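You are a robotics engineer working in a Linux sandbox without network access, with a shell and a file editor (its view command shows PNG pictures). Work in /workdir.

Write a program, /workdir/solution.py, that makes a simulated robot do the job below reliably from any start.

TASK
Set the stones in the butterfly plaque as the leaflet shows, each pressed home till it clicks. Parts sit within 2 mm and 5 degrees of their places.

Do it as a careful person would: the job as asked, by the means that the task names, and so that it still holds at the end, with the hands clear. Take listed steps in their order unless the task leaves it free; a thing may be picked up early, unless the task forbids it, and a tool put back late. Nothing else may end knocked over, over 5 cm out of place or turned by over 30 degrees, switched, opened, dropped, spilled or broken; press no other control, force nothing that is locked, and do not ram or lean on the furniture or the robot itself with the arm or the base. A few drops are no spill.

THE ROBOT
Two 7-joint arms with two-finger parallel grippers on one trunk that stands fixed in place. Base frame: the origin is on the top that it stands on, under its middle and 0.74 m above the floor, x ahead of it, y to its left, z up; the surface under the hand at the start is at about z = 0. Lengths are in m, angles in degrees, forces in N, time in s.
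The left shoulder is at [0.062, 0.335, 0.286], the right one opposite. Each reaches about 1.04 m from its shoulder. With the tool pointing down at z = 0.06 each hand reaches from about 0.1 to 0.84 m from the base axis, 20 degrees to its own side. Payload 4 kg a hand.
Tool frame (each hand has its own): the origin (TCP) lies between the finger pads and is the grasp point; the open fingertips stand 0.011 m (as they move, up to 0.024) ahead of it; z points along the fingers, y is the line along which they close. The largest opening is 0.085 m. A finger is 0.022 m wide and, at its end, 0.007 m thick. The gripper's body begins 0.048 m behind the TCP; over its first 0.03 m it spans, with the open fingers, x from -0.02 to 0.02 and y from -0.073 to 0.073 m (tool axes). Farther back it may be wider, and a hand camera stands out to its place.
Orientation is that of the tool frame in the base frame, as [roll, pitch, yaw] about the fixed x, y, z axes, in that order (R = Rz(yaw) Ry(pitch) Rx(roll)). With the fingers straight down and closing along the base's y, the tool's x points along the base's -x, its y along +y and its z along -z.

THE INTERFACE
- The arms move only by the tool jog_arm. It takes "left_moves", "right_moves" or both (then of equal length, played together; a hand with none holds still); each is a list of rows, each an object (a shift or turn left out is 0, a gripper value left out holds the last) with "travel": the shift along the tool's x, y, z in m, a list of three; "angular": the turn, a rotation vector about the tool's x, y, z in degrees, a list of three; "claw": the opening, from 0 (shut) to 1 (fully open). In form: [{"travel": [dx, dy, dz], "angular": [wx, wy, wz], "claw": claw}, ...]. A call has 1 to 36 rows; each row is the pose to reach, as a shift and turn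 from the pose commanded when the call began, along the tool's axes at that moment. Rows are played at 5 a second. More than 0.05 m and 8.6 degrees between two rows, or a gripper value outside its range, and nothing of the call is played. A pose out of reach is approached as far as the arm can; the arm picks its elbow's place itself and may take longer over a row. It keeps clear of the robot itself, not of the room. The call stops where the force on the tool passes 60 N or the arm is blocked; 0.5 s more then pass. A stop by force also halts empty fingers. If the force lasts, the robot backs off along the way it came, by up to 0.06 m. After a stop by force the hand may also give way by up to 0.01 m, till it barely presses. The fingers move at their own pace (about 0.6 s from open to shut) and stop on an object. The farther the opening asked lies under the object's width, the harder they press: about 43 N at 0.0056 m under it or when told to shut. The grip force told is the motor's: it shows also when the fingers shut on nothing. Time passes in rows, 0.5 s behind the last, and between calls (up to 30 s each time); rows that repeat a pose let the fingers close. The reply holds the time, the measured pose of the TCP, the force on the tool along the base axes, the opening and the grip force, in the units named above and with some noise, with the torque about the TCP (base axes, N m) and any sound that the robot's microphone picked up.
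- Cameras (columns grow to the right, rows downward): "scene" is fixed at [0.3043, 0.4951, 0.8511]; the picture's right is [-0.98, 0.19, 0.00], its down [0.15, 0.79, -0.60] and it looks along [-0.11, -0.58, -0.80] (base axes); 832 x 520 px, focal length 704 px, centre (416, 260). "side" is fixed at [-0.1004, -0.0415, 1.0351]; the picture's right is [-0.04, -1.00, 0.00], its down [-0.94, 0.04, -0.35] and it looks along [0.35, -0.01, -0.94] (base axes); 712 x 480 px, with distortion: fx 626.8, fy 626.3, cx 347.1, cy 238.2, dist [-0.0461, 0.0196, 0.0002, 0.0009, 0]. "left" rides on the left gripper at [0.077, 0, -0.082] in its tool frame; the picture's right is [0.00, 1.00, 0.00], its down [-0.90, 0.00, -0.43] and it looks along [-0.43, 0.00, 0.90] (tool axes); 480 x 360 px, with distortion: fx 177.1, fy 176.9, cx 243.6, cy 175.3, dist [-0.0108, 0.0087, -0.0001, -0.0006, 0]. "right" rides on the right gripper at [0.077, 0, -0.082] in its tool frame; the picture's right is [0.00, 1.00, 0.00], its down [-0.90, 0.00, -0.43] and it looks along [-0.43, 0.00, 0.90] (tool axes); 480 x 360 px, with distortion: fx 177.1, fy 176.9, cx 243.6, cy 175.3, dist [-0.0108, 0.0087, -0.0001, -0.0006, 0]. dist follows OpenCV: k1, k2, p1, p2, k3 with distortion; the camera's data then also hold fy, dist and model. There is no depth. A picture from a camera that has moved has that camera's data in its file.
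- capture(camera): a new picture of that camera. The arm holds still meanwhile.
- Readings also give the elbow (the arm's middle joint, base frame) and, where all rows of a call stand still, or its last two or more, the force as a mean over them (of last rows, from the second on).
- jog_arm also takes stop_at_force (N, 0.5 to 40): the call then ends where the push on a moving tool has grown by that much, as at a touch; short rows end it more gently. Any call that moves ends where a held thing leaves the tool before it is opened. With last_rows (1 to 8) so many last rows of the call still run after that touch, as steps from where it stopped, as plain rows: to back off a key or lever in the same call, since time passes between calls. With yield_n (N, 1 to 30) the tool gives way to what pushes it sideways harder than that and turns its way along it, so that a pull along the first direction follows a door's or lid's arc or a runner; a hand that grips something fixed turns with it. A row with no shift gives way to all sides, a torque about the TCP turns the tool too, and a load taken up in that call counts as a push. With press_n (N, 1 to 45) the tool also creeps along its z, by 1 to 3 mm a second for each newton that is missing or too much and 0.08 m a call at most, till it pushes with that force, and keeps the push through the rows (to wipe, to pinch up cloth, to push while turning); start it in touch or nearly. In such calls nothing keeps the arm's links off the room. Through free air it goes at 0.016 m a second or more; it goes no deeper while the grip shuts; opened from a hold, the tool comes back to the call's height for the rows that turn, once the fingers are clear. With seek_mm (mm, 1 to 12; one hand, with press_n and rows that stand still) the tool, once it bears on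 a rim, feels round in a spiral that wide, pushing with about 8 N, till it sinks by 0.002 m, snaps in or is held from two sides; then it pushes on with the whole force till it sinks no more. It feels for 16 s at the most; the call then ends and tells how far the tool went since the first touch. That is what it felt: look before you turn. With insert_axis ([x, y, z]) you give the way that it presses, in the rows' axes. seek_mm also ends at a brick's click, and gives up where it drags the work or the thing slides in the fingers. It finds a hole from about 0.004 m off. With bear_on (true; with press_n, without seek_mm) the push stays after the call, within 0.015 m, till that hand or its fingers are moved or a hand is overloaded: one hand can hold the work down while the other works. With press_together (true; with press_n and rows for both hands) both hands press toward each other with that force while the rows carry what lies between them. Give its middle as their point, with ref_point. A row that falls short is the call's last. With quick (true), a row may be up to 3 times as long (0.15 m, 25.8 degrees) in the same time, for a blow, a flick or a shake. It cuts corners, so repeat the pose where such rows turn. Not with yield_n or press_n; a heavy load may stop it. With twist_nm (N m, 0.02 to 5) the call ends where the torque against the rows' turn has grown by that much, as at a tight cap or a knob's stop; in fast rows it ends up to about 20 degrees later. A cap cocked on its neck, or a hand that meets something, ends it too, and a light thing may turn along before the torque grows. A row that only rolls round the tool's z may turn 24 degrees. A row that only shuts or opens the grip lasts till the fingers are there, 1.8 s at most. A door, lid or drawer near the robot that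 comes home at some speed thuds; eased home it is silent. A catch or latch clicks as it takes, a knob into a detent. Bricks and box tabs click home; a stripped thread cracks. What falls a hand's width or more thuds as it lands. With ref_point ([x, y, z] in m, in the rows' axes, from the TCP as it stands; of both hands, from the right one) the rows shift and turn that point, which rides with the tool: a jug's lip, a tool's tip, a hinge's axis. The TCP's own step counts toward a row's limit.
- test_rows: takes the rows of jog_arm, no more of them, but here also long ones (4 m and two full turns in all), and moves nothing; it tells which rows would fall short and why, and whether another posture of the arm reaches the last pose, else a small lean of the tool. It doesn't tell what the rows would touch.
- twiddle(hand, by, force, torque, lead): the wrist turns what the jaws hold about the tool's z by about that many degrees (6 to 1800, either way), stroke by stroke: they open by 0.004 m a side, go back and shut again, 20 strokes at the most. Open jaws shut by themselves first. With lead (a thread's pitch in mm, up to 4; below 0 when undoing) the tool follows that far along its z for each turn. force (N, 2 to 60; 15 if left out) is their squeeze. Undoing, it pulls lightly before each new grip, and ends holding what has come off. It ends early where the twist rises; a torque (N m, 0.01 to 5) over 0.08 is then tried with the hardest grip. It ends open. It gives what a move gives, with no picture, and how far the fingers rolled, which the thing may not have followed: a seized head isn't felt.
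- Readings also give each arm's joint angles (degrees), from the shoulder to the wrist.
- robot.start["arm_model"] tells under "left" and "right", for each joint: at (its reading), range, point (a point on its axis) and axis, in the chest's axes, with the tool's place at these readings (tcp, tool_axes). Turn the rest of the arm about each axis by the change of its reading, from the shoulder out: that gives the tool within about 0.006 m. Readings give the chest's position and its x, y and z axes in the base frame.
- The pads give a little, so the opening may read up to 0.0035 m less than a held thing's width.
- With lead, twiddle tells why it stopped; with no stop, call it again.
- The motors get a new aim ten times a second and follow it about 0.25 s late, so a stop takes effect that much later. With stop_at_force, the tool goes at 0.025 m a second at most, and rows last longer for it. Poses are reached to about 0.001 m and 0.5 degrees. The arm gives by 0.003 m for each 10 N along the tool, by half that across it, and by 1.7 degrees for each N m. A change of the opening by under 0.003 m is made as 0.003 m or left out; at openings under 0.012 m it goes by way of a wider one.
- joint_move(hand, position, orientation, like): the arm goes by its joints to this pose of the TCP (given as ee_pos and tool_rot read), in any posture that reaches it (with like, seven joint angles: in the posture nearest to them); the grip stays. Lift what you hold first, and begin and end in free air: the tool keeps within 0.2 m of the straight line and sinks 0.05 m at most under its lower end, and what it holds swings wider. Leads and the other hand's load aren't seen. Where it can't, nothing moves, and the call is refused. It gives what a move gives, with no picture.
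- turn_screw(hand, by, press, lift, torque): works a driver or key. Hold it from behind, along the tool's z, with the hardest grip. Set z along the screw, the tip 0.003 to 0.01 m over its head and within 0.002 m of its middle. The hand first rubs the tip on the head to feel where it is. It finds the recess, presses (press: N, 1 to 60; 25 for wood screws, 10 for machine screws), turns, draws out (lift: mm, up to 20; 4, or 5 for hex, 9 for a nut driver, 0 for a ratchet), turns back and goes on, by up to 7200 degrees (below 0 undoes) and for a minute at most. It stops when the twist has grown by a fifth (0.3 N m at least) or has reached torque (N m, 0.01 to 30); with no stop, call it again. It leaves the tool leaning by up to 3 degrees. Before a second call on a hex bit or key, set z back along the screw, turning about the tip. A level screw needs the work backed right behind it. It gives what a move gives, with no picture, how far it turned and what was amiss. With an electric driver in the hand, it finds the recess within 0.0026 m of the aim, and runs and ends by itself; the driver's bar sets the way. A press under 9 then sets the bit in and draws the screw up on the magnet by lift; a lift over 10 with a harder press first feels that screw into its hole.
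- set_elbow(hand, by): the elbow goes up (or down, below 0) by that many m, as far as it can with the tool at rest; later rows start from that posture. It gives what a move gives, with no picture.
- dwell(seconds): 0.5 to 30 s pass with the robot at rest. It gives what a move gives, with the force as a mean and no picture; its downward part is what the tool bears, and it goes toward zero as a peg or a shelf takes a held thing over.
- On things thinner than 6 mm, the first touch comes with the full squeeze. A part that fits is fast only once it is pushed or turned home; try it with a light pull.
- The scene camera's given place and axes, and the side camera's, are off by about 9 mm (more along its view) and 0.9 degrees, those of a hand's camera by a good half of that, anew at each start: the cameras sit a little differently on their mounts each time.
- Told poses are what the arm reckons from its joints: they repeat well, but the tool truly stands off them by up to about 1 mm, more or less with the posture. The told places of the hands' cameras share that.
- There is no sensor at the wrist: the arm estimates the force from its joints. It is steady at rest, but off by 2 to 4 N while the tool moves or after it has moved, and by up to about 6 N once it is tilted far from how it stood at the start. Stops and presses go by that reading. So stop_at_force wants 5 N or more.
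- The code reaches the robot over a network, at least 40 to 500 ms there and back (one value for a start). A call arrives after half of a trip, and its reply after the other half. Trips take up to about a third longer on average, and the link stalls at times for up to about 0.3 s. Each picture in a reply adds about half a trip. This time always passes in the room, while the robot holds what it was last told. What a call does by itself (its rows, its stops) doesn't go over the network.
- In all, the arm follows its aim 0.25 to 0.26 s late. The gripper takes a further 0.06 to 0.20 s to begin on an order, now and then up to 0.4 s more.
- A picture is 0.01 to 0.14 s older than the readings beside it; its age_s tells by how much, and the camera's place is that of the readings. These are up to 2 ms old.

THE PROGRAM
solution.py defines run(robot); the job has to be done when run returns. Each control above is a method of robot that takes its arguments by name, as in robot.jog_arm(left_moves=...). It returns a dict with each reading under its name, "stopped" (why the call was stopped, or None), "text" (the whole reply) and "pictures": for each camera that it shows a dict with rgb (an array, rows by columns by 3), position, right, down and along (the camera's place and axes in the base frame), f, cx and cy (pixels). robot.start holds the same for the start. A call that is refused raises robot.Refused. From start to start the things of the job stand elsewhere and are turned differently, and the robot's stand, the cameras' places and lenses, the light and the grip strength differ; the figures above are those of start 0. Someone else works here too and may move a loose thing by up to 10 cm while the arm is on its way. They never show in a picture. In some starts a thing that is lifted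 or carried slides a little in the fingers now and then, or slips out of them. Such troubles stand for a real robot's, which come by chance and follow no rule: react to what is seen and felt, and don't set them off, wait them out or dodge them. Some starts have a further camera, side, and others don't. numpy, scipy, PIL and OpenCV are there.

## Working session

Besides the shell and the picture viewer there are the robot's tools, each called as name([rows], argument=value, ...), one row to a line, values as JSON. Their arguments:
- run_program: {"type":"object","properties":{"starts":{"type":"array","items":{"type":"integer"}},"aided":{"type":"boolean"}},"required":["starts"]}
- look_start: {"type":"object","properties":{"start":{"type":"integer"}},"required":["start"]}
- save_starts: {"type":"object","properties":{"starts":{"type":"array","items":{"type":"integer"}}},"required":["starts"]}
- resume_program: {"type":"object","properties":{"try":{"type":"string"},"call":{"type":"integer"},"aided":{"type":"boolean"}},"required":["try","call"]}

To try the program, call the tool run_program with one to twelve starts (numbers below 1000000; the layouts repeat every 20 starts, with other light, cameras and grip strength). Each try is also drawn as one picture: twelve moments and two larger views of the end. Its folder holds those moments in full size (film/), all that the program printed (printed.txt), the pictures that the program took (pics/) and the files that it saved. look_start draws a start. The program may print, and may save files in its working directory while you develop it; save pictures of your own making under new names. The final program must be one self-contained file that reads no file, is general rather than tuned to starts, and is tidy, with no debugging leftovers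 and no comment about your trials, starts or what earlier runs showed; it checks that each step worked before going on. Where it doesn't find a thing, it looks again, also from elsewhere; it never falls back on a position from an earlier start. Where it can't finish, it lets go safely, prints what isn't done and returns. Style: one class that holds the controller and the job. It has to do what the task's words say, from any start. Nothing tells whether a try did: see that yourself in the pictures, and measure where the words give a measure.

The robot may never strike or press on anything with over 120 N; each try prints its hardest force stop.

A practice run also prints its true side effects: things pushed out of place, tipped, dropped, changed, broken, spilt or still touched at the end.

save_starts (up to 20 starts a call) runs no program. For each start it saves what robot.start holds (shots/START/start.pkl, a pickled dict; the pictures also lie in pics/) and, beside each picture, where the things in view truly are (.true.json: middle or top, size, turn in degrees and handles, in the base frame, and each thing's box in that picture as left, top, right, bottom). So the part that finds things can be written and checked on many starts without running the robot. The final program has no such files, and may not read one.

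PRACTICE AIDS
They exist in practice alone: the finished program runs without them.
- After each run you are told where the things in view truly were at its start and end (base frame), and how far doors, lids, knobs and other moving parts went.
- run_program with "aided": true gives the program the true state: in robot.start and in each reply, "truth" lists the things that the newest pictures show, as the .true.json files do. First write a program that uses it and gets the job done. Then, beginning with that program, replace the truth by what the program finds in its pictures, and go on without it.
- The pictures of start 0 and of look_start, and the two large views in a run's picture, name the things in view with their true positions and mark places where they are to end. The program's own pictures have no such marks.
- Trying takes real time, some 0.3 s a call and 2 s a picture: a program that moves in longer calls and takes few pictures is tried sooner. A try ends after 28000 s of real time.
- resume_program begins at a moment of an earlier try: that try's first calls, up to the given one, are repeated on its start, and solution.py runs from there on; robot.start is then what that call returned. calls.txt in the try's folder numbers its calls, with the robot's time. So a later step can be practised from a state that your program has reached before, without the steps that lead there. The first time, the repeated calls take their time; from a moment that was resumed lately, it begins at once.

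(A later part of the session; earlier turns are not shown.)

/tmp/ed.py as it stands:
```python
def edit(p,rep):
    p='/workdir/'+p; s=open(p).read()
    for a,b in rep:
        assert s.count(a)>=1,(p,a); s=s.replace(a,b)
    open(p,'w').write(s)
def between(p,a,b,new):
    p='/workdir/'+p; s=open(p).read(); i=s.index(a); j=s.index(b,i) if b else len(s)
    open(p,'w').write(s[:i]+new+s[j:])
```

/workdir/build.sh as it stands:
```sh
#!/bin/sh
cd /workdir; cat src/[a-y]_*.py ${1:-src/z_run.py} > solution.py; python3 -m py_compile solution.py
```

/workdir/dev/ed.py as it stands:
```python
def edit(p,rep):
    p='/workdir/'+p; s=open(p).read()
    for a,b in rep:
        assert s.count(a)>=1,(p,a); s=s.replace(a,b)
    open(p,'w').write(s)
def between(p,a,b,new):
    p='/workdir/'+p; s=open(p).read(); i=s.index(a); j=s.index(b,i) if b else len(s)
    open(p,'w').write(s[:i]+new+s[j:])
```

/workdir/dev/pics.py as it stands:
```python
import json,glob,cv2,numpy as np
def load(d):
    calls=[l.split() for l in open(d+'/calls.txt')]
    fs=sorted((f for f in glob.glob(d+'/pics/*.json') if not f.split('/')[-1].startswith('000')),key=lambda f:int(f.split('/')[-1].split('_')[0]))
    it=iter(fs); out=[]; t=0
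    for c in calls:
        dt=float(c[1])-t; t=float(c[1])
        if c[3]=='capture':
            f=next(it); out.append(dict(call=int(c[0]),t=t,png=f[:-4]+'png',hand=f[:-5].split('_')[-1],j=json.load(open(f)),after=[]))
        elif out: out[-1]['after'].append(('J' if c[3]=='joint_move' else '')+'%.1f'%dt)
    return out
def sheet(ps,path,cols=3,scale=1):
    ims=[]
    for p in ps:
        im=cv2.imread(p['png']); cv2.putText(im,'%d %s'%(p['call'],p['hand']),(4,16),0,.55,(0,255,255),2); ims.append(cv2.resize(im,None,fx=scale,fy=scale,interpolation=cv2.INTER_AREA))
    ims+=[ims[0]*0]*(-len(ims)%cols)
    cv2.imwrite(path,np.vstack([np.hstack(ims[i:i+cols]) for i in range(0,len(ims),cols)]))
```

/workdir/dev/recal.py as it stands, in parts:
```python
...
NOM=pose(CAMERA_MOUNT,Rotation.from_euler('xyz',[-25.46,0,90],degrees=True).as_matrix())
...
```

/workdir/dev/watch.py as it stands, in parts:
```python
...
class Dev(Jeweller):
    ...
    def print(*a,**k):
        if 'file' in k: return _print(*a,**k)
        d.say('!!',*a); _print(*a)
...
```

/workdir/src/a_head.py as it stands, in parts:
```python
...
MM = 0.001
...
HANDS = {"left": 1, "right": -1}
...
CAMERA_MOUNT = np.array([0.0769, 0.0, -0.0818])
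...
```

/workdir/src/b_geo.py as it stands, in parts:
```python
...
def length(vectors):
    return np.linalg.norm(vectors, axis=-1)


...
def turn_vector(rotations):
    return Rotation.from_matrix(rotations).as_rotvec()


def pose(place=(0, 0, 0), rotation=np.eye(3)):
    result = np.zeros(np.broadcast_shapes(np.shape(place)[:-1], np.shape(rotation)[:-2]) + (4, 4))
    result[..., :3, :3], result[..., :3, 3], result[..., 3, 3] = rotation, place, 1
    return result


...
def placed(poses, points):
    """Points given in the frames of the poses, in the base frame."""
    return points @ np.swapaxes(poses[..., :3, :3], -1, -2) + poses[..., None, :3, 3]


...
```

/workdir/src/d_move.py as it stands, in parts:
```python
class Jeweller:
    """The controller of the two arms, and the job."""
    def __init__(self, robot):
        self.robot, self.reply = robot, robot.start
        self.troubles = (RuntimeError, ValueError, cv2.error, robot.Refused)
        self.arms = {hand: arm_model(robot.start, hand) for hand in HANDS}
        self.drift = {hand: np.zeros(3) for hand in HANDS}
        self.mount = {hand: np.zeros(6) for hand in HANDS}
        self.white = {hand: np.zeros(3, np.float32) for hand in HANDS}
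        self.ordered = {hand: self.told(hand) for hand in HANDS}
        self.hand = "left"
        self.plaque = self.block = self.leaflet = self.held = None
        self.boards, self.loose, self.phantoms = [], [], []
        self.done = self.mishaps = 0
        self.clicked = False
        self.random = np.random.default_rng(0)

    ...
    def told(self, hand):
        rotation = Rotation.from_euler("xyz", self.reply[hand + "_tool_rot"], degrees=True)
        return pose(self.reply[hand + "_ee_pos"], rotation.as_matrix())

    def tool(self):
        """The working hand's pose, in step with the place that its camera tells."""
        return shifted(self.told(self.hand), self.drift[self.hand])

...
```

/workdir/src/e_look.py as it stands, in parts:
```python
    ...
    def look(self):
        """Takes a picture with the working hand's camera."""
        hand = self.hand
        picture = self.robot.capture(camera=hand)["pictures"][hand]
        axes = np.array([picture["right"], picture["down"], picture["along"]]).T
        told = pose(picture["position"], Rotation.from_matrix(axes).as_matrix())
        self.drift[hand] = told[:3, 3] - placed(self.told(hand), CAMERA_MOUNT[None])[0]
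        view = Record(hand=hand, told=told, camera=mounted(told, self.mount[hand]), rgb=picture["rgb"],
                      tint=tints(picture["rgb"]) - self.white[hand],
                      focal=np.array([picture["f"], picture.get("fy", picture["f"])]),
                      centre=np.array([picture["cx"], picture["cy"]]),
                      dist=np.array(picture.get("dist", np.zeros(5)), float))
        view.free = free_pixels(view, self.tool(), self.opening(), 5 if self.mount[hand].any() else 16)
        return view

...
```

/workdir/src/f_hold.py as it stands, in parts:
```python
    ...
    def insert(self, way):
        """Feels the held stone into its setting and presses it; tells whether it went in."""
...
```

save_starts(starts=[200,201,202,203,204,205,206,207,208,209,210,211,212,213,214,215,216,217,218,219])

```text
shots/200: start.pkl, pics/000_scene.true.json, pics/000_right.true.json, pics/000_left.true.json, pics/000_side.true.json
shots/201: start.pkl, pics/000_scene.true.json, pics/000_right.true.json, pics/000_left.true.json, pics/000_side.true.json
shots/202: start.pkl, pics/000_scene.true.json, pics/000_right.true.json, pics/000_left.true.json, pics/000_side.true.json
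shots/203: start.pkl, pics/000_scene.true.json, pics/000_right.true.json, pics/000_left.true.json, pics/000_side.true.json
shots/204: start.pkl, pics/000_scene.true.json, pics/000_right.true.json, pics/000_left.true.json, pics/000_side.true.json
shots/205: start.pkl, pics/000_scene.true.json, pics/000_right.true.json, pics/000_left.true.json, pics/000_side.true.json
shots/206: start.pkl, pics/000_scene.true.json, pics/000_right.true.json, pics/000_left.true.json, pics/000_side.true.json
shots/207: start.pkl, pics/000_scene.true.json, pics/000_right.true.json, pics/000_left.true.json, pics/000_side.true.json
shots/208: start.pkl, pics/000_scene.true.json, pics/000_right.true.json, pics/000_left.true.json, pics/000_side.true.json
shots/209: start.pkl, pics/000_scene.true.json, pics/000_right.true.json, pics/000_left.true.json, pics/000_side.true.json
shots/210: start.pkl, pics/000_scene.true.json, pics/000_right.true.json, pics/000_left.true.json, pics/000_side.true.json
shots/211: start.pkl, pics/000_scene.true.json, pics/000_right.true.json, pics/000_left.true.json, pics/000_side.true.json
shots/212: start.pkl, pics/000_scene.true.json, pics/000_right.true.json, pics/000_left.true.json, pics/000_side.true.json
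shots/213: start.pkl, pics/000_scene.true.json, pics/000_right.true.json, pics/000_left.true.json, pics/000_side.true.json
shots/214: start.pkl, pics/000_scene.true.json, pics/000_right.true.json, pics/000_left.true.json, pics/000_side.true.json
shots/215: start.pkl, pics/000_scene.true.json, pics/000_right.true.json, pics/000_left.true.json, pics/000_side.true.json
shots/216: start.pkl, pics/000_scene.true.json, pics/000_right.true.json, pics/000_left.true.json, pics/000_side.true.json
shots/217: start.pkl, pics/000_scene.true.json, pics/000_right.true.json, pics/000_left.true.json, pics/000_side.true.json
shots/218: start.pkl, pics/000_scene.true.json, pics/000_right.true.json, pics/000_left.true.json, pics/000_side.true.json
shots/219: start.pkl, pics/000_scene.true.json, pics/000_right.true.json, pics/000_left.true.json, pics/000_side.true.json
```

save_starts(starts=[220,221,222,223,224,225,226,227,228,229,230,231,232,233,234,235,236,237,238,239])

```text
shots/220: start.pkl, pics/000_scene.true.json, pics/000_right.true.json, pics/000_left.true.json, pics/000_side.true.json
shots/221: start.pkl, pics/000_scene.true.json, pics/000_right.true.json, pics/000_left.true.json, pics/000_side.true.json
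shots/222: start.pkl, pics/000_scene.true.json, pics/000_right.true.json, pics/000_left.true.json, pics/000_side.true.json
shots/223: start.pkl, pics/000_scene.true.json, pics/000_right.true.json, pics/000_left.true.json, pics/000_side.true.json
shots/224: start.pkl, pics/000_scene.true.json, pics/000_right.true.json, pics/000_left.true.json, pics/000_side.true.json
shots/225: start.pkl, pics/000_scene.true.json, pics/000_right.true.json, pics/000_left.true.json, pics/000_side.true.json
shots/226: start.pkl, pics/000_scene.true.json, pics/000_right.true.json, pics/000_left.true.json, pics/000_side.true.json
shots/227: start.pkl, pics/000_scene.true.json, pics/000_right.true.json, pics/000_left.true.json, pics/000_side.true.json
shots/228: start.pkl, pics/000_scene.true.json, pics/000_right.true.json, pics/000_left.true.json, pics/000_side.true.json
shots/229: start.pkl, pics/000_scene.true.json, pics/000_right.true.json, pics/000_left.true.json, pics/000_side.true.json
shots/230: start.pkl, pics/000_scene.true.json, pics/000_right.true.json, pics/000_left.true.json, pics/000_side.true.json
shots/231: start.pkl, pics/000_scene.true.json, pics/000_right.true.json, pics/000_left.true.json, pics/000_side.true.json
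shots/232: start.pkl, pics/000_scene.true.json, pics/000_right.true.json, pics/000_left.true.json, pics/000_side.true.json
shots/233: start.pkl, pics/000_scene.true.json, pics/000_right.true.json, pics/000_left.true.json, pics/000_side.true.json
shots/234: start.pkl, pics/000_scene.true.json, pics/000_right.true.json, pics/000_left.true.json, pics/000_side.true.json
shots/235: start.pkl, pics/000_scene.true.json, pics/000_right.true.json, pics/000_left.true.json, pics/000_side.true.json
shots/236: start.pkl, pics/000_scene.true.json, pics/000_right.true.json, pics/000_left.true.json, pics/000_side.true.json
shots/237: start.pkl, pics/000_scene.true.json, pics/000_right.true.json, pics/000_left.true.json, pics/000_side.true.json
shots/238: start.pkl, pics/000_scene.true.json, pics/000_right.true.json, pics/000_left.true.json, pics/000_side.true.json
shots/239: start.pkl, pics/000_scene.true.json, pics/000_right.true.json, pics/000_left.true.json, pics/000_side.true.json
```

```bash
cd /workdir && export OMP_NUM_THREADS=1 && cat > dev/mounts.py <<'E'
import sys,pickle,glob; sys.path[:0]=['/workdir/dev']
from recal import *
D=[]
for f in sorted(glob.glob('shots/*/start.pkl'),key=lambda f:int(f.split('/')[1])):
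    s=pickle.load(open(f,'rb'))
    for h in HANDS:
        p=s['pictures'][h]; T=pose(s[h+'_ee_pos'],Rotation.from_euler('xyz',s[h+'_tool_rot'],degrees=True).as_matrix())
        C=pose(p['position'],np.array([p['right'],p['down'],p['along']]).T); M=np.linalg.inv(T@NOM)@C
        d=np.r_[M[:3,3]*1e3,np.degrees(turn_vector(M[:3,:3])),p['f']]; D.append(d)
        if length(d[:3])>1.5 or length(d[3:6])>.4: print(f.split('/')[1],h,d)
D=np.array(D); ok=length(D[:,:3])<1.5; np.set_printoptions(precision=2); print(len(D),ok.sum(),'mean',D[ok].mean(0),'sd',D[ok].std(0),'max',abs(D[ok]).max(0))
E
python3 dev/mounts.py
```

```text
143 left [ -0.5  -0.7   6.6  -0.   -0.1   0.1 177.1]
148 right [ -0.4   0.4   3.    0.   -0.   -0.  177.1]
209 right [ -0.6   0.4   2.   -0.    0.    0.  177.1]
220 right [  0.6  -1.7  -0.4   0.1  -0.    0.1 177.1]
124 120 mean [ -0.01  -0.04   0.06  -0.01  -0.     0.   177.1 ] sd [0.71 0.57 0.35 0.06 0.05 0.06 0.  ] max [  1.3    1.26   1.01   0.19   0.15   0.15 177.1 ]
```

```bash
cd /workdir && export OMP_NUM_THREADS=1 && python3 - <<'E'
exec(open('/workdir/dev/ed.py').read())
edit('src/d_move.py',[('''        self.drift = {hand: np.zeros(3) for hand in HANDS}
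''','''        self.drift = {hand: np.zeros(3) for hand in HANDS}
        self.eye = {hand: self.told_eye(hand) for hand in HANDS}
'''),('''    def tool(self):
''','''    def told_eye(self, hand):
        """Where the hand's camera is told to sit on the tool: it may be set forward or back along its view."""
        picture, tool = self.robot.start["pictures"][hand], self.told(hand)
        along = picture["along"] @ tool[:3, :3]
        shift = (placed(np.linalg.inv(tool), np.array([picture["position"]]))[0] - CAMERA_MOUNT) @ along
        return CAMERA_MOUNT + shift * along * (abs(shift) > MM)

    def tool(self):
''')])
edit('src/e_look.py',[('placed(self.told(hand), CAMERA_MOUNT[None])[0]','placed(self.told(hand), self.eye[hand][None])[0]')])
E
./build.sh; python3 - <<'E'
import sys,pickle; sys.path.insert(0,'dev')
from recal import *
class R: Refused=KeyError
for n in (143,148,209,0):
    r=R(); r.start=pickle.load(open(f'shots/{n}/start.pkl','rb')); print(n,{h:e*1e3 for h,e in Jeweller(r).eye.items()})
P=load('runs/034_start140')
idx=[i for i,p in enumerate(P) if len(p['after'])>=6]
for i in idx[-19:]: p=P[i]; print(p['call'],p['hand'],np.round(np.array(p['j']['position'])*1e3),' '.join(p['after']))
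a=idx[-4]; sheet(P[a-5:a+1],'/tmp/a.png')
E
```

```text
143 {'left': array([ 74.1,  -0. , -75.8]), 'right': array([ 76.9,   0. , -81.8])}
148 {'left': array([ 76.9,   0. , -81.8]), 'right': array([ 75.6,  -0. , -79.1])}
209 {'left': array([ 76.9,   0. , -81.8]), 'right': array([ 76.1,   0. , -80. ])}
0 {'left': array([ 76.9,   0. , -81.8]), 'right': array([ 76.9,   0. , -81.8])}
699 right [290. 275. 134.] 1.7 2.7 1.3 1.5 2.5 4.7 3.1 1.3 1.4 1.7 2.5 J2.9 J2.7 1.5
722 right [ 419. -382.  148.] 1.8 2.6 1.5 1.5 3.3 1.4 1.5
730 right [230. -70. 152.] 1.8 3.0 1.1 1.1 1.1 1.1 1.5 1.2 1.5 1.8 3.7 1.5
760 right [ 162. -232.  172.] 1.7 2.7 1.5 1.5 2.1 J5.7 J5.8 1.5 3.1 1.4 1.5 1.5 J6.4 1.5
786 right [ 367. -279.  167.] 1.8 2.7 1.3 1.4 3.6 3.1 1.3 1.5 1.7 J5.9 1.5
806 right [ 458. -340.  135.] 1.7 2.7 1.5 1.5 1.7 3.1 1.4 1.5 1.7 1.9
824 right [ 453. -296.  136.] 1.7 2.7 1.5 1.5 2.1 3.1 1.5 1.5 1.7 1.9
842 right [ 453. -297.  135.] 1.7 2.7 1.3 1.5 1.7 3.1 1.3 1.5 1.7 1.8
860 right [ 436. -274.  135.] 1.8 2.7 1.2 1.5 1.9 3.1 1.3 1.5 1.7 1.8
878 right [ 437. -271.  135.] 1.7 2.7 1.5 1.5 1.9 3.1 1.2 1.5 1.8 1.8
896 right [ 436. -269.  136.] 1.8 2.6 1.5 1.5 1.9 3.1 1.3 1.5 1.5 1.8
914 right [ 436. -272.  136.] 1.7 2.7 1.3 1.5 1.9 3.1 1.3 1.5 1.7 1.8
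932 right [ 445. -285.  136.] 1.7 2.7 1.3 1.5 1.7 3.1 1.3 1.5 1.7 1.9
950 right [ 447. -288.  136.] 1.8 2.7 1.4 1.5 1.7 3.1 1.4 1.4 1.7 1.9
968 right [ 446. -282.  136.] 1.8 2.6 1.6 1.4 1.7 3.1 1.3 1.5 1.7 1.8
986 right [ 436. -270.  136.] 1.8 2.7 1.3 1.6 1.9 3.1 1.5 1.5 1.7 1.8
1004 right [ 436. -274.  135.] 1.7 2.7 1.3 1.5 1.9 3.0 1.3 1.5 1.7 1.9
1022 right [ 438. -271.  135.] 1.8 2.6 1.3 1.5 1.9 3.1 1.3 1.5 1.7 1.9
1040 right [ 437. -274.  135.] 1.7 2.7 1.5 1.5 2.1 3.1 1.3 1.5 1.7 3.5
```

View /tmp/a.png

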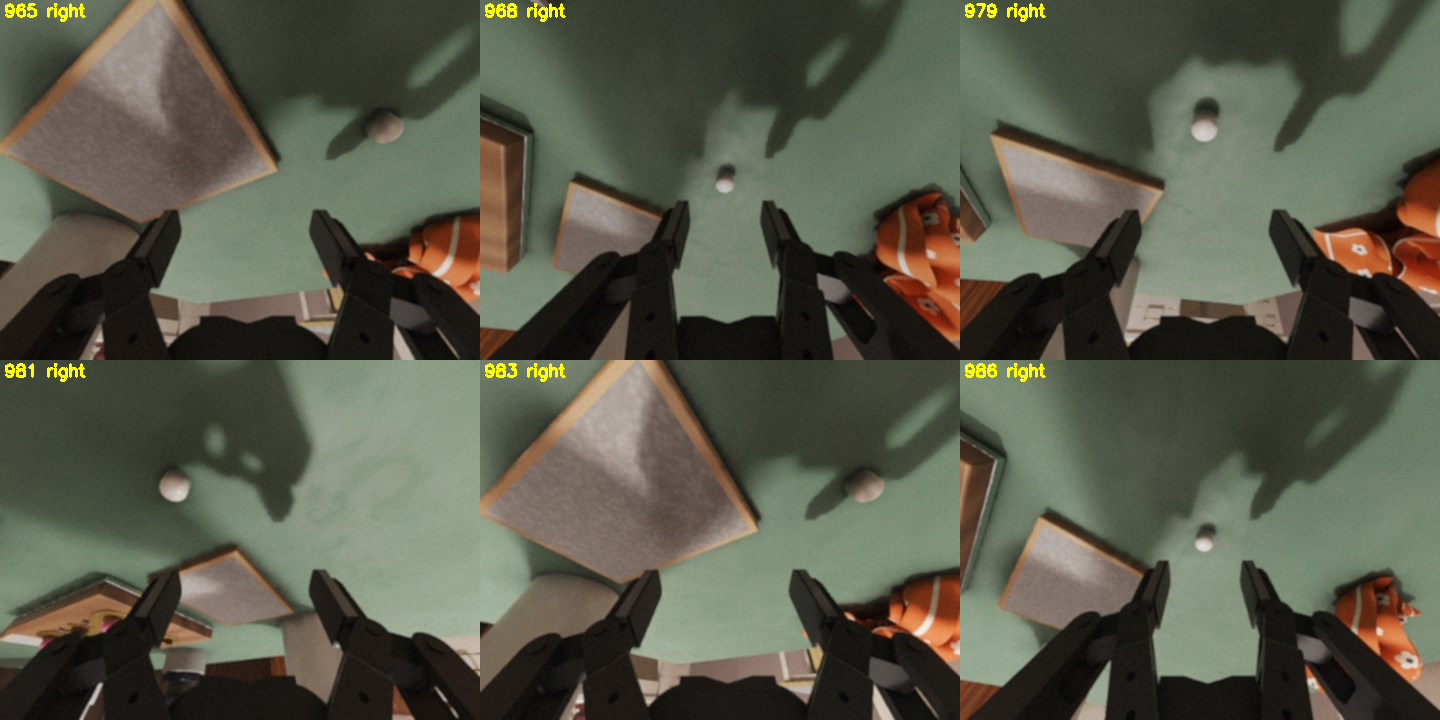

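```bash
cd /workdir && ls && wc -l src/* solution.py
```

```text
__pycache__
build.sh
dev
pics
runs
shots
solution.py
src
start0
truth.py
    66 src/a_head.py
   211 src/b_geo.py
   249 src/c_see.py
   292 src/c_stones.py
    85 src/c_tongs.py
   293 src/d_move.py
   191 src/e_look.py
   224 src/f_hold.py
   102 src/g_job.py
     4 src/z_run.py
  1717 solution.py
  3434 total
```

```bash
cd /workdir && cat src/g_job.py
```

```text
    # ------------------------------------------------------------ the job

    def turn_over(self, stone):
        """Moves a stone to a free spot and turns it toward upright; tells whether it could be taken."""
        grips, widths, costs = turning_grips(stone)
        way = next(self.ways_to_pick(stone, grips, widths, costs + releases(stone.kind, grips, widths)[2]), None)
        if way is not None:
            self.pick(stone, way)
            self.put_down()
        return way is not None

    def set_stone(self, stone):
        """Sets an upright stone as the next step asks; tells whether there was a way to try it."""
        ways = list(filter(None, map(self.way_to_seat, self.ways_to_pick(stone, *upright_grips(stone)))))
        if not ways:
            return False
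        way = min(ways, key=lambda way: way.cost)
        self.pick(stone, way.picking)
        if not self.insert(way):
            self.mishaps += 1
            self.put_down()
            stone.expected = 180
            return True
        if not self.clicked:
            self.press_on_top()
        self.loose = [other for other in self.loose if other is not stone]
        self.done, self.mishaps = self.done + 1, 0
        self.let_go()
        if not self.clicked:
            self.done -= 1
            raise RuntimeError("the %s stone has come out again" % stone.kind)
        return True

    def advance(self):
        """Does one thing toward the next step: sets its stone, turns it over, or clears the way to it."""
        kind = STEPS[self.done][0]
        stones = [stone for stone in self.loose if stone.kind == kind]
        if kind not in STONE_HUES and not stones:
            stones = [stone for stone in self.loose if stone.kind not in STONE_HUES and not stone.measured]
        if not stones:
            raise RuntimeError("no %s stone is in sight" % kind)
        stones.sort(key=lambda stone: stone.pose[2, 3] < BLOCK_TOP)
        stone = stones[self.mishaps // 2 % len(stones)]
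        self.measure(stone)
        ready = tilt_of(stone.pose) < 10 and not stone.doubtful
        if stone.kind != kind or ready and self.set_stone(stone) or self.turn_over(stone):
            return
        for other in self.loose:
            if other is not stone and length(other.pose[:3, 3] - stone.pose[:3, 3]) < 0.05:
                self.measure(other)
                if self.turn_over(other):
                    return
        raise RuntimeError("the fingers can't get at the %s stone" % kind)

    def recover(self):
        """After a mishap: frees the hand, putting down what it still holds."""
        self.ordered[self.hand] = self.told(self.hand)
        if self.is_holding():
            if self.tool()[2, 3] < 0.1:
                self.move(raised(self.tool(), 0.025))
            self.put_down()
        elif self.opening() < WIDEST - 0.005:
            self.let_go()

    def prepare(self):
        """Clears the view, finds the plaque and calibrates the hand cameras on it."""
        if self.block is None:
            self.make_room()
            self.overview()
        self.overview()
        for hand in sorted(HANDS, key=lambda hand: hand != self.hand):
            if not self.mount[hand].any():
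                self.calibrate(hand)

    def work(self):
        """Takes the steps in their order, starting afresh with a look round after every mishap."""
        surveyed, tries, step = False, 0, 0
        while self.done < len(STEPS) and tries < 16:
            try:
                self.recover()
                if not all(mount.any() for mount in self.mount.values()):
                    self.prepare()
                if not surveyed:
                    self.survey(wide=self.mishaps > 0)
                    surveyed = True
                self.advance()
            except self.troubles as trouble:
                print("Step %d: %s" % (self.done + 1, trouble))
                surveyed, self.mishaps = False, self.mishaps + 1
            tries, step = (tries + 1) * (step == self.done), self.done
        self.finish()

    def finish(self):
        """Leaves the hands empty and clear, and tells what isn't done."""
        for action in (self.recover, self.park):
            try:
                action()
            except self.troubles as trouble:
                print("While clearing the hands:", trouble)
        left = [kind for kind, _, _ in STEPS[self.done:]]
        print("Not set: " + ", ".join(left) if left else "All the stones are set.")
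```

```bash
cd /workdir && cat src/a_head.py src/e_look.py
```

```text
"""Sets the eleven stones in the butterfly plaque, in the order of the leaflet.

The hand cameras are calibrated on the plaque's outline.  Each stone is measured
from several sides, stood upright if it lies otherwise, and pressed into its
setting till it clicks.  Lengths are in metres, poses are 4 x 4 matrices in the
base frame, and a stone's z axis points from its flat base to its dome.
"""
from itertools import product
from types import SimpleNamespace as Record

import cv2
import numpy as np
from scipy import ndimage
from scipy.spatial.transform import Rotation

MM = 0.001
X, Y, Z = np.eye(3)
HANDS = {"left": 1, "right": -1}

# The robot.
WIDEST = 0.085
PAD_HALF = 0.011
UPPER_ARM, FOREARM, WRIST_TO_TCP = 0.4208, 0.3143, 0.3095
CAMERA_MOUNT = np.array([0.0769, 0.0, -0.0818])
CAMERA_TILT = 25.46
HAND_BALLS = np.array(
    [[0, y, -0.074, 0.030] for y in (-0.024, 0, 0.024)]
    + [[0.085, 0, -0.097, 0.031], [0.055, 0, -0.105, 0.028], [-0.038, 0, -0.097, 0.028]]
    + [[0.062, y, -0.148, 0.030] for y in (-0.028, 0, 0.028)]
    + [[0, 0, z, 0.052] for z in (-0.122, -0.16, -0.2, -0.24, -0.275)]
    + [[0, 0, -WRIST_TO_TCP, 0.068]])

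# The work.  The plaque's x axis points to the butterfly's head.
BLOCK_HALF, BLOCK_TOP = np.array([0.095, 0.115]), 0.024
BOARD_HALF, BOARD_TOP = np.array([0.080, 0.0575]), 0.010
PLAQUE_HALF, PLAQUE_TOP, RIM_TOP = np.array([0.070, 0.096]), 0.026, 0.0305
PLAQUE_AHEAD = 0.00108
PLAQUE_OVALS = [(32.0, 50.2, 51.77, 28.98, 54.85), (32.0, -50.2, 51.77, 28.98, -54.85),
                (-32.41, 38.11, 45.83, 25.07, 137.81), (-32.41, -38.11, 45.83, 25.07, -137.81),
                (0.0, 0.0, 65.24, 14.75, 0.0)]
LEAFLET_HALF, LEAFLET_LEAN = 0.21, 19
STEPS = [("orange", 9, 0), ("orange", -37, 0), ("black", 49, 0), ("teal", 26, 42), ("teal", 26, -42),
         ("purple", -24, 36), ("purple", -24, -36), ("pink", 50, 76), ("pink", 50, -76),
         ("white", -54, 56), ("white", -54, -56)]
STONE_HEIGHT = 0.016
STONE_HALF = {kind: np.array(half) * MM for kind, half in dict(
    orange=(13, 9), black=(8, 8), teal=(13, 13), purple=(9, 9), pink=(8, 8), white=(8, 8)).items()}
SYMMETRY = dict(orange=180, purple=90)
OVAL_PLAY = 7
DOMED = 11.5, [(0.93, 13.3), (0.72, 14.8), (0.4, 15.7)]
FACETED = 11.5, [(0.775, 13.75), (0.55, 16.0)]

# The handling.  A stone that is let go at a tilt costs by how much is then still to do with it.
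FREE_FOOT, ENTERED, APPROACH, PEEK = 0.0055, 0.003, 0.035, 0.05
NUDGES = [(0, 0), (1.8, 0), (-1.8, 0), (0, 1.8), (0, -1.8), (0, 0), (3.4, 0), (-3.4, 0), (1.8, 1.8),
          (-1.8, -1.8), (1.8, -1.8), (-1.8, 1.8)]
HEADINGS, LEANS = np.arange(0, 360, 30), np.arange(-37.5, 61, 7.5)
TILT_COSTS = [(0, 0), (8, 0.1), (15, 0.3), (23, 0.8), (30, 2), (45, 6), (60, 5), (75, 3.4), (83, 3), (90, 3),
              (98, 3.5), (120, 7), (180, 6.5)]

# The pictures.  Tints are logarithms of red and of blue over green, and of the brightness, less the mat's.
GREY = np.array([0.21, 0.09])
STONE_HUES = dict(teal=(180, 0.28), purple=(62, 0.12), pink=(19, 0.15), orange=(-58, 0.36))
PATCH, GRAIN = 96, MM / 3
CALIBRATION_VIEWS = [(0, 0, [0.17]), (45, 0, [0.10, 0.13]), (-60, 0, [0.10, 0.13]), (-150, 0, [0.10, 0.13]),
                     (-90, -20, [0.12, 0.15]), (-90, 25, [0.09, 0.12])]

    # ------------------------------------------------------------ looking

    def look(self):
        """Takes a picture with the working hand's camera."""
        hand = self.hand
        picture = self.robot.capture(camera=hand)["pictures"][hand]
        axes = np.array([picture["right"], picture["down"], picture["along"]]).T
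        told = pose(picture["position"], Rotation.from_matrix(axes).as_matrix())
        self.drift[hand] = told[:3, 3] - placed(self.told(hand), self.eye[hand][None])[0]
        view = Record(hand=hand, told=told, camera=mounted(told, self.mount[hand]), rgb=picture["rgb"],
                      tint=tints(picture["rgb"]) - self.white[hand],
                      focal=np.array([picture["f"], picture.get("fy", picture["f"])]),
                      centre=np.array([picture["cx"], picture["cy"]]),
                      dist=np.array(picture.get("dist", np.zeros(5)), float))
        view.free = free_pixels(view, self.tool(), self.opening(), 5 if self.mount[hand].any() else 16)
        return view

    def look_from(self, tools, worth, hands):
        """A picture from that of the tool poses whose worth best pays for getting there; None if there is none."""
        choices = []
        for hand in hands:
            joints, cost = self.reachable(hand, tools)
            choices += [(cost[i] - worth[i], hand, tools[i], joints[i]) for i in np.flatnonzero(np.isfinite(cost))]
        for _, hand, tool, joints in sorted(choices, key=lambda choice: choice[0])[:15:5]:
            try:
                self.use(hand)
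                self.travel(tool, joints)
                return self.look()
            except RuntimeError as trouble:
                print("Trying another way:", trouble)
        return None

    def view_of(self, target, heights, earlier=(), stone=None, hands=HANDS,
                headings=HEADINGS, leans=(-20, 0, 25, 45)):
        """A picture of the target from a handy side that the earlier views don't show, or None.

        The first view is a steep one.  The heights are those that the tool may take.
        """
        plans = np.array(list(product(headings, leans, heights, (-0.7, -0.3, 0.2, 0.6, 1.05),
                                      (0, 0.45, -0.45, 0.9, -0.9), [1])), float)
        rotation = downward(plans[:, 0], plans[:, 1])
        rise = plans[:, 2] + (rotation @ CAMERA_MOUNT)[:, 2] - target[2]
        sides = (about(Z, plans[:, 0]) @ plans[:, 3:, None])[..., 0]
        eyes = target + rise[:, None] * sides
        tools = pose(eyes - rotation @ CAMERA_MOUNT, rotation)
        local = (sides[:, None] @ rotation @ about(Y, -CAMERA_TILT))[:, 0]
        low, aside = -local[:, 0] / local[:, 2], np.abs(local[:, 1] / local[:, 2])
        good = (rise > 0.06) & (low > -0.6) & (aside < 0.95) & (low < np.where(aside < 0.1, 0.45, -0.05))
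        good[good] = hand_room(tools[good], WIDEST, self.obstacles()) > 0.012
        if stone is not None and good.any():
            good[good] = in_sight(eyes[good], target[None], self.obstacles(but=stone), 0.01)
        if earlier:
            known = unit(np.array([view.camera[:3, 3] for view in earlier]) - target)
            novelty = np.arccos((unit(sides) @ known.T).max(axis=1).clip(-1, 1)).clip(0, 0.8) / 0.8
        else:
            novelty = 1 / length(sides) ** 2
        worth = 4 * novelty * np.sqrt(rise.min().clip(0.08) / length(eyes - target))
        return self.look_from(tools[good], worth[good] + self.chance(good.sum()), hands)

    def chance(self, shape):
        """Noise on the choices, so that what went wrong is not tried again in just the same way."""
        return self.random.uniform(0, 0.3 * min(self.mishaps, 3), shape)

    def place_plaque(self, frame):
        self.plaque, self.block = frame, frame @ pose([-PLAQUE_AHEAD, 0, 0])

    def overview(self):
        """Finds the plaque and the leaflet from high above, and returns the picture."""
        places = [(0.3, y, 0.33) for y in (0, 0.12, -0.12)]
        if self.block is not None:
            places = [(*(self.block[:2, 3] + shift), 0.3) for shift in ((0.06, 0), (0.02, 0.08), (0.02, -0.08))]
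        for place in places:
            view = self.look_from(pose(place, downward(np.array([0, 15, -15]))), [3, 0, 0], HANDS)
            if view is not None:
                if not self.white[view.hand].any():
                    view.tint -= np.median(view.tint[60:200, 60:420], axis=(0, 1))
                plaque = find_plaque(view)
                if plaque is not None:
                    self.place_plaque(plaque)
                    leaflet = find_leaflet(view, self.block)
                    self.leaflet = self.leaflet if leaflet is None else leaflet
                    return view
        raise RuntimeError("the plaque is not in sight")

    def calibrate(self, hand):
        """Finds how the hand's camera sits on its mount, and how it renders the mat, from views of the plaque."""
        views, frame, mount = [], self.plaque, np.zeros(6)
        for heading, lean, heights in CALIBRATION_VIEWS:
            view = self.view_of(self.plaque[:3, 3] + PLAQUE_TOP * Z, heights, views[-1:] if lean else (), hands=[hand],
                                headings=HANDS[hand] * (heading + np.array([-15, 0, 15])), leans=[lean])
            if view is not None:
                view.camera = mounted(view.told, mount)
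                views.append(view)
                fit = fit_outline(views, brightness, plaque_outline, frame,
                                  (10, 7, 4, 3, 2) if len(views) < 4 else (4, 3, 2), mount=mount)
                frame, mount = fit.frame, fit.mount
        if len(views) < 4 or fit.share < 0.75:
            raise RuntimeError("the %s camera's views of the plaque do not agree" % hand)
        self.place_plaque(frame)
        self.white[hand] = np.median([mat_tint(view, self.block) for view in views], axis=0).astype(np.float32)
        self.mount[hand] = mount

    def survey(self, wide):
        """Finds everything on the table anew; a wide survey takes in the block and the table's far parts."""
        views = [self.overview()]
        spots = [(-0.09, 0.19), (0, 0.13), (0.09, 0.19), (0, 0.28)] + [(-0.1, 0.32), (0.08, 0.32), (-0.1, 0.04),
                                                                      (0.06, 0.04)] * wide
        for side, (x, y) in product(np.array([1, -1]) * HANDS[self.hand], spots):
            views.append(self.view_of(self.block[:3, 3] + [x, side * y, 0], (0.13, 0.16), leans=(0, 15)))
        self.take_stock([view for view in views if view is not None], wide)

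    def take_stock(self, views, wide):
        """Finds the boards and the loose stones in the views, no more of a kind than are still to be set."""
        self.boards, self.loose = find_boards(views, self.block), []
        points = level_grid((0.26, 0.45) if wide else (0.18, 0.36), 0.003).reshape(-1, 3) + self.block[:3, 3]
        points[:, 2] = level_under(points, self.floors()[:-1]) + 0.009
        free = np.min([distance_to(body, points) for body in self.furniture() + self.stones()], axis=0) > 0.005
        spotted = spot_stones(views, points[free & (wide | (points[:, 2] < BLOCK_TOP))])
        for kinds in [[kind] for kind in STONE_HUES] + [["black", "white"]]:
            wanted = [kind for kind, _, _ in STEPS[self.done:] if kind in kinds]
            stones, kept = [stone for stone in spotted if stone.kind in kinds][:4 * len(wanted)], []
            for stone in stones:
                self.confirm(stone, views)
            for stone in sorted(stones, key=lambda stone: -stone.credit):
                place = stone.pose[:3, 3]
                known = self.is_set(place) or any(length(other.pose[:3, 3] - place) < 0.011
                                                  for other in self.loose + kept)
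                if len(kept) < len(wanted) and not known:
                    kept.append(stone)
            for stone, kind in zip(sorted(kept, key=lambda stone: -stone.shade), wanted[::-1]):
                stone.kind = kind
            self.loose += kept

    def confirm(self, stone, views):
        """Fits a spotted stone to the nearest views that show it, and adds to its credit by how well that goes."""
        centre, bodies = stone.pose[None, :3, 3], self.furniture()

        def hindrance(view):
            eye = view.camera[:3, 3]
            shown = sample(view.free, project(view, centre)) * in_sight(eye, centre, bodies, 0.01)
            return (length(eye - centre) - shown)[0]

        views = sorted(views, key=hindrance)[:4]
        fit = fit_stone(stone.kind, centre[0], views, self.floors())
        stone.pose, stone.shade = fit.pose, shade_of(fit, views)
        stone.credit += 5 * fit.score - sum(length(fit.pose[:3, 3] - phantom) < 0.012 for phantom in self.phantoms)

    def recheck_boards(self, views, place):
        """Measures the boards near the place again, as these views show them."""
        for i, board in enumerate(self.boards):
            if distance_to(slab(board, BOARD_HALF, BOARD_TOP), place) < 0.04:
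                fit = fit_outline(views, redness, board_outline, board, (5, 3, 2),
                                  [slab(self.block, BLOCK_HALF, BLOCK_TOP)])
                if fit.share > 0.5 and fit.count > 60:
                    self.boards[i] = fit.frame

    def add_view(self, views, stone, place):
        """Adds a close view of the stone from a new side; tells whether there was one."""
        view = self.view_of(place, (0.055, 0.075, 0.10), views, stone, [views[0].hand] if views else HANDS)
        views += [view] * (view is not None)
        return view is not None

    def measure(self, stone):
        """Looks at a stone from side after side till it is plain how it lies."""
        views, fit, guess = [], None, stone.pose[:3, 3]
        least = 0.2 if stone.kind in STONE_HUES else 0.16 - 0.02 * min(self.mishaps, 4)
        while len(views) < 7 and self.add_view(views, stone, guess):
            if len(views) == 2:
                points = guess + level_grid([0.024] * 2, 0.002).reshape(-1, 3)
                alike = [other.pose[:3, 3] for other in spot_stones(views, points, 2)
                         if other.kind == stone.kind.replace("black", "white") and not self.is_set(other.pose[:3, 3])]
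                if alike:
                    guess = min(alike, key=lambda place: length(place - guess))
                elif stone.kind in STONE_HUES and guess[2] < BLOCK_TOP:
                    break
            if len(views) >= 3:
                self.recheck_boards(views, guess)
                fit = fit_stone(stone.kind, guess, views, self.floors(), stone.expected)
                if fit.score < least - 0.05 or fit.lead > (0.16 if len(views) == 3 else 0.1):
                    break
        if fit is None or fit.score < least or self.is_set(fit.pose[:3, 3]):
            self.phantoms.append(stone.pose[:3, 3])
            raise RuntimeError("the %s stone is not where it was seen" % stone.kind)
        stone.pose, stone.measured, stone.doubtful = fit.pose, True, fit.lead < 0.05 and not stone.doubtful
        if stone.kind not in STONE_HUES:
            stone.kind = "white" if shade_of(stone, views) > -0.16 else "black"
        if stone.kind == "orange" and tilt_of(stone.pose) < 10:
            for _ in range(len(views), 7):
                self.add_view(views, stone, guess)
            stone.pose = stone.pose @ pose(rotation=about(Z, oval_twist(stone, views, self.obstacles(but=stone))))
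```

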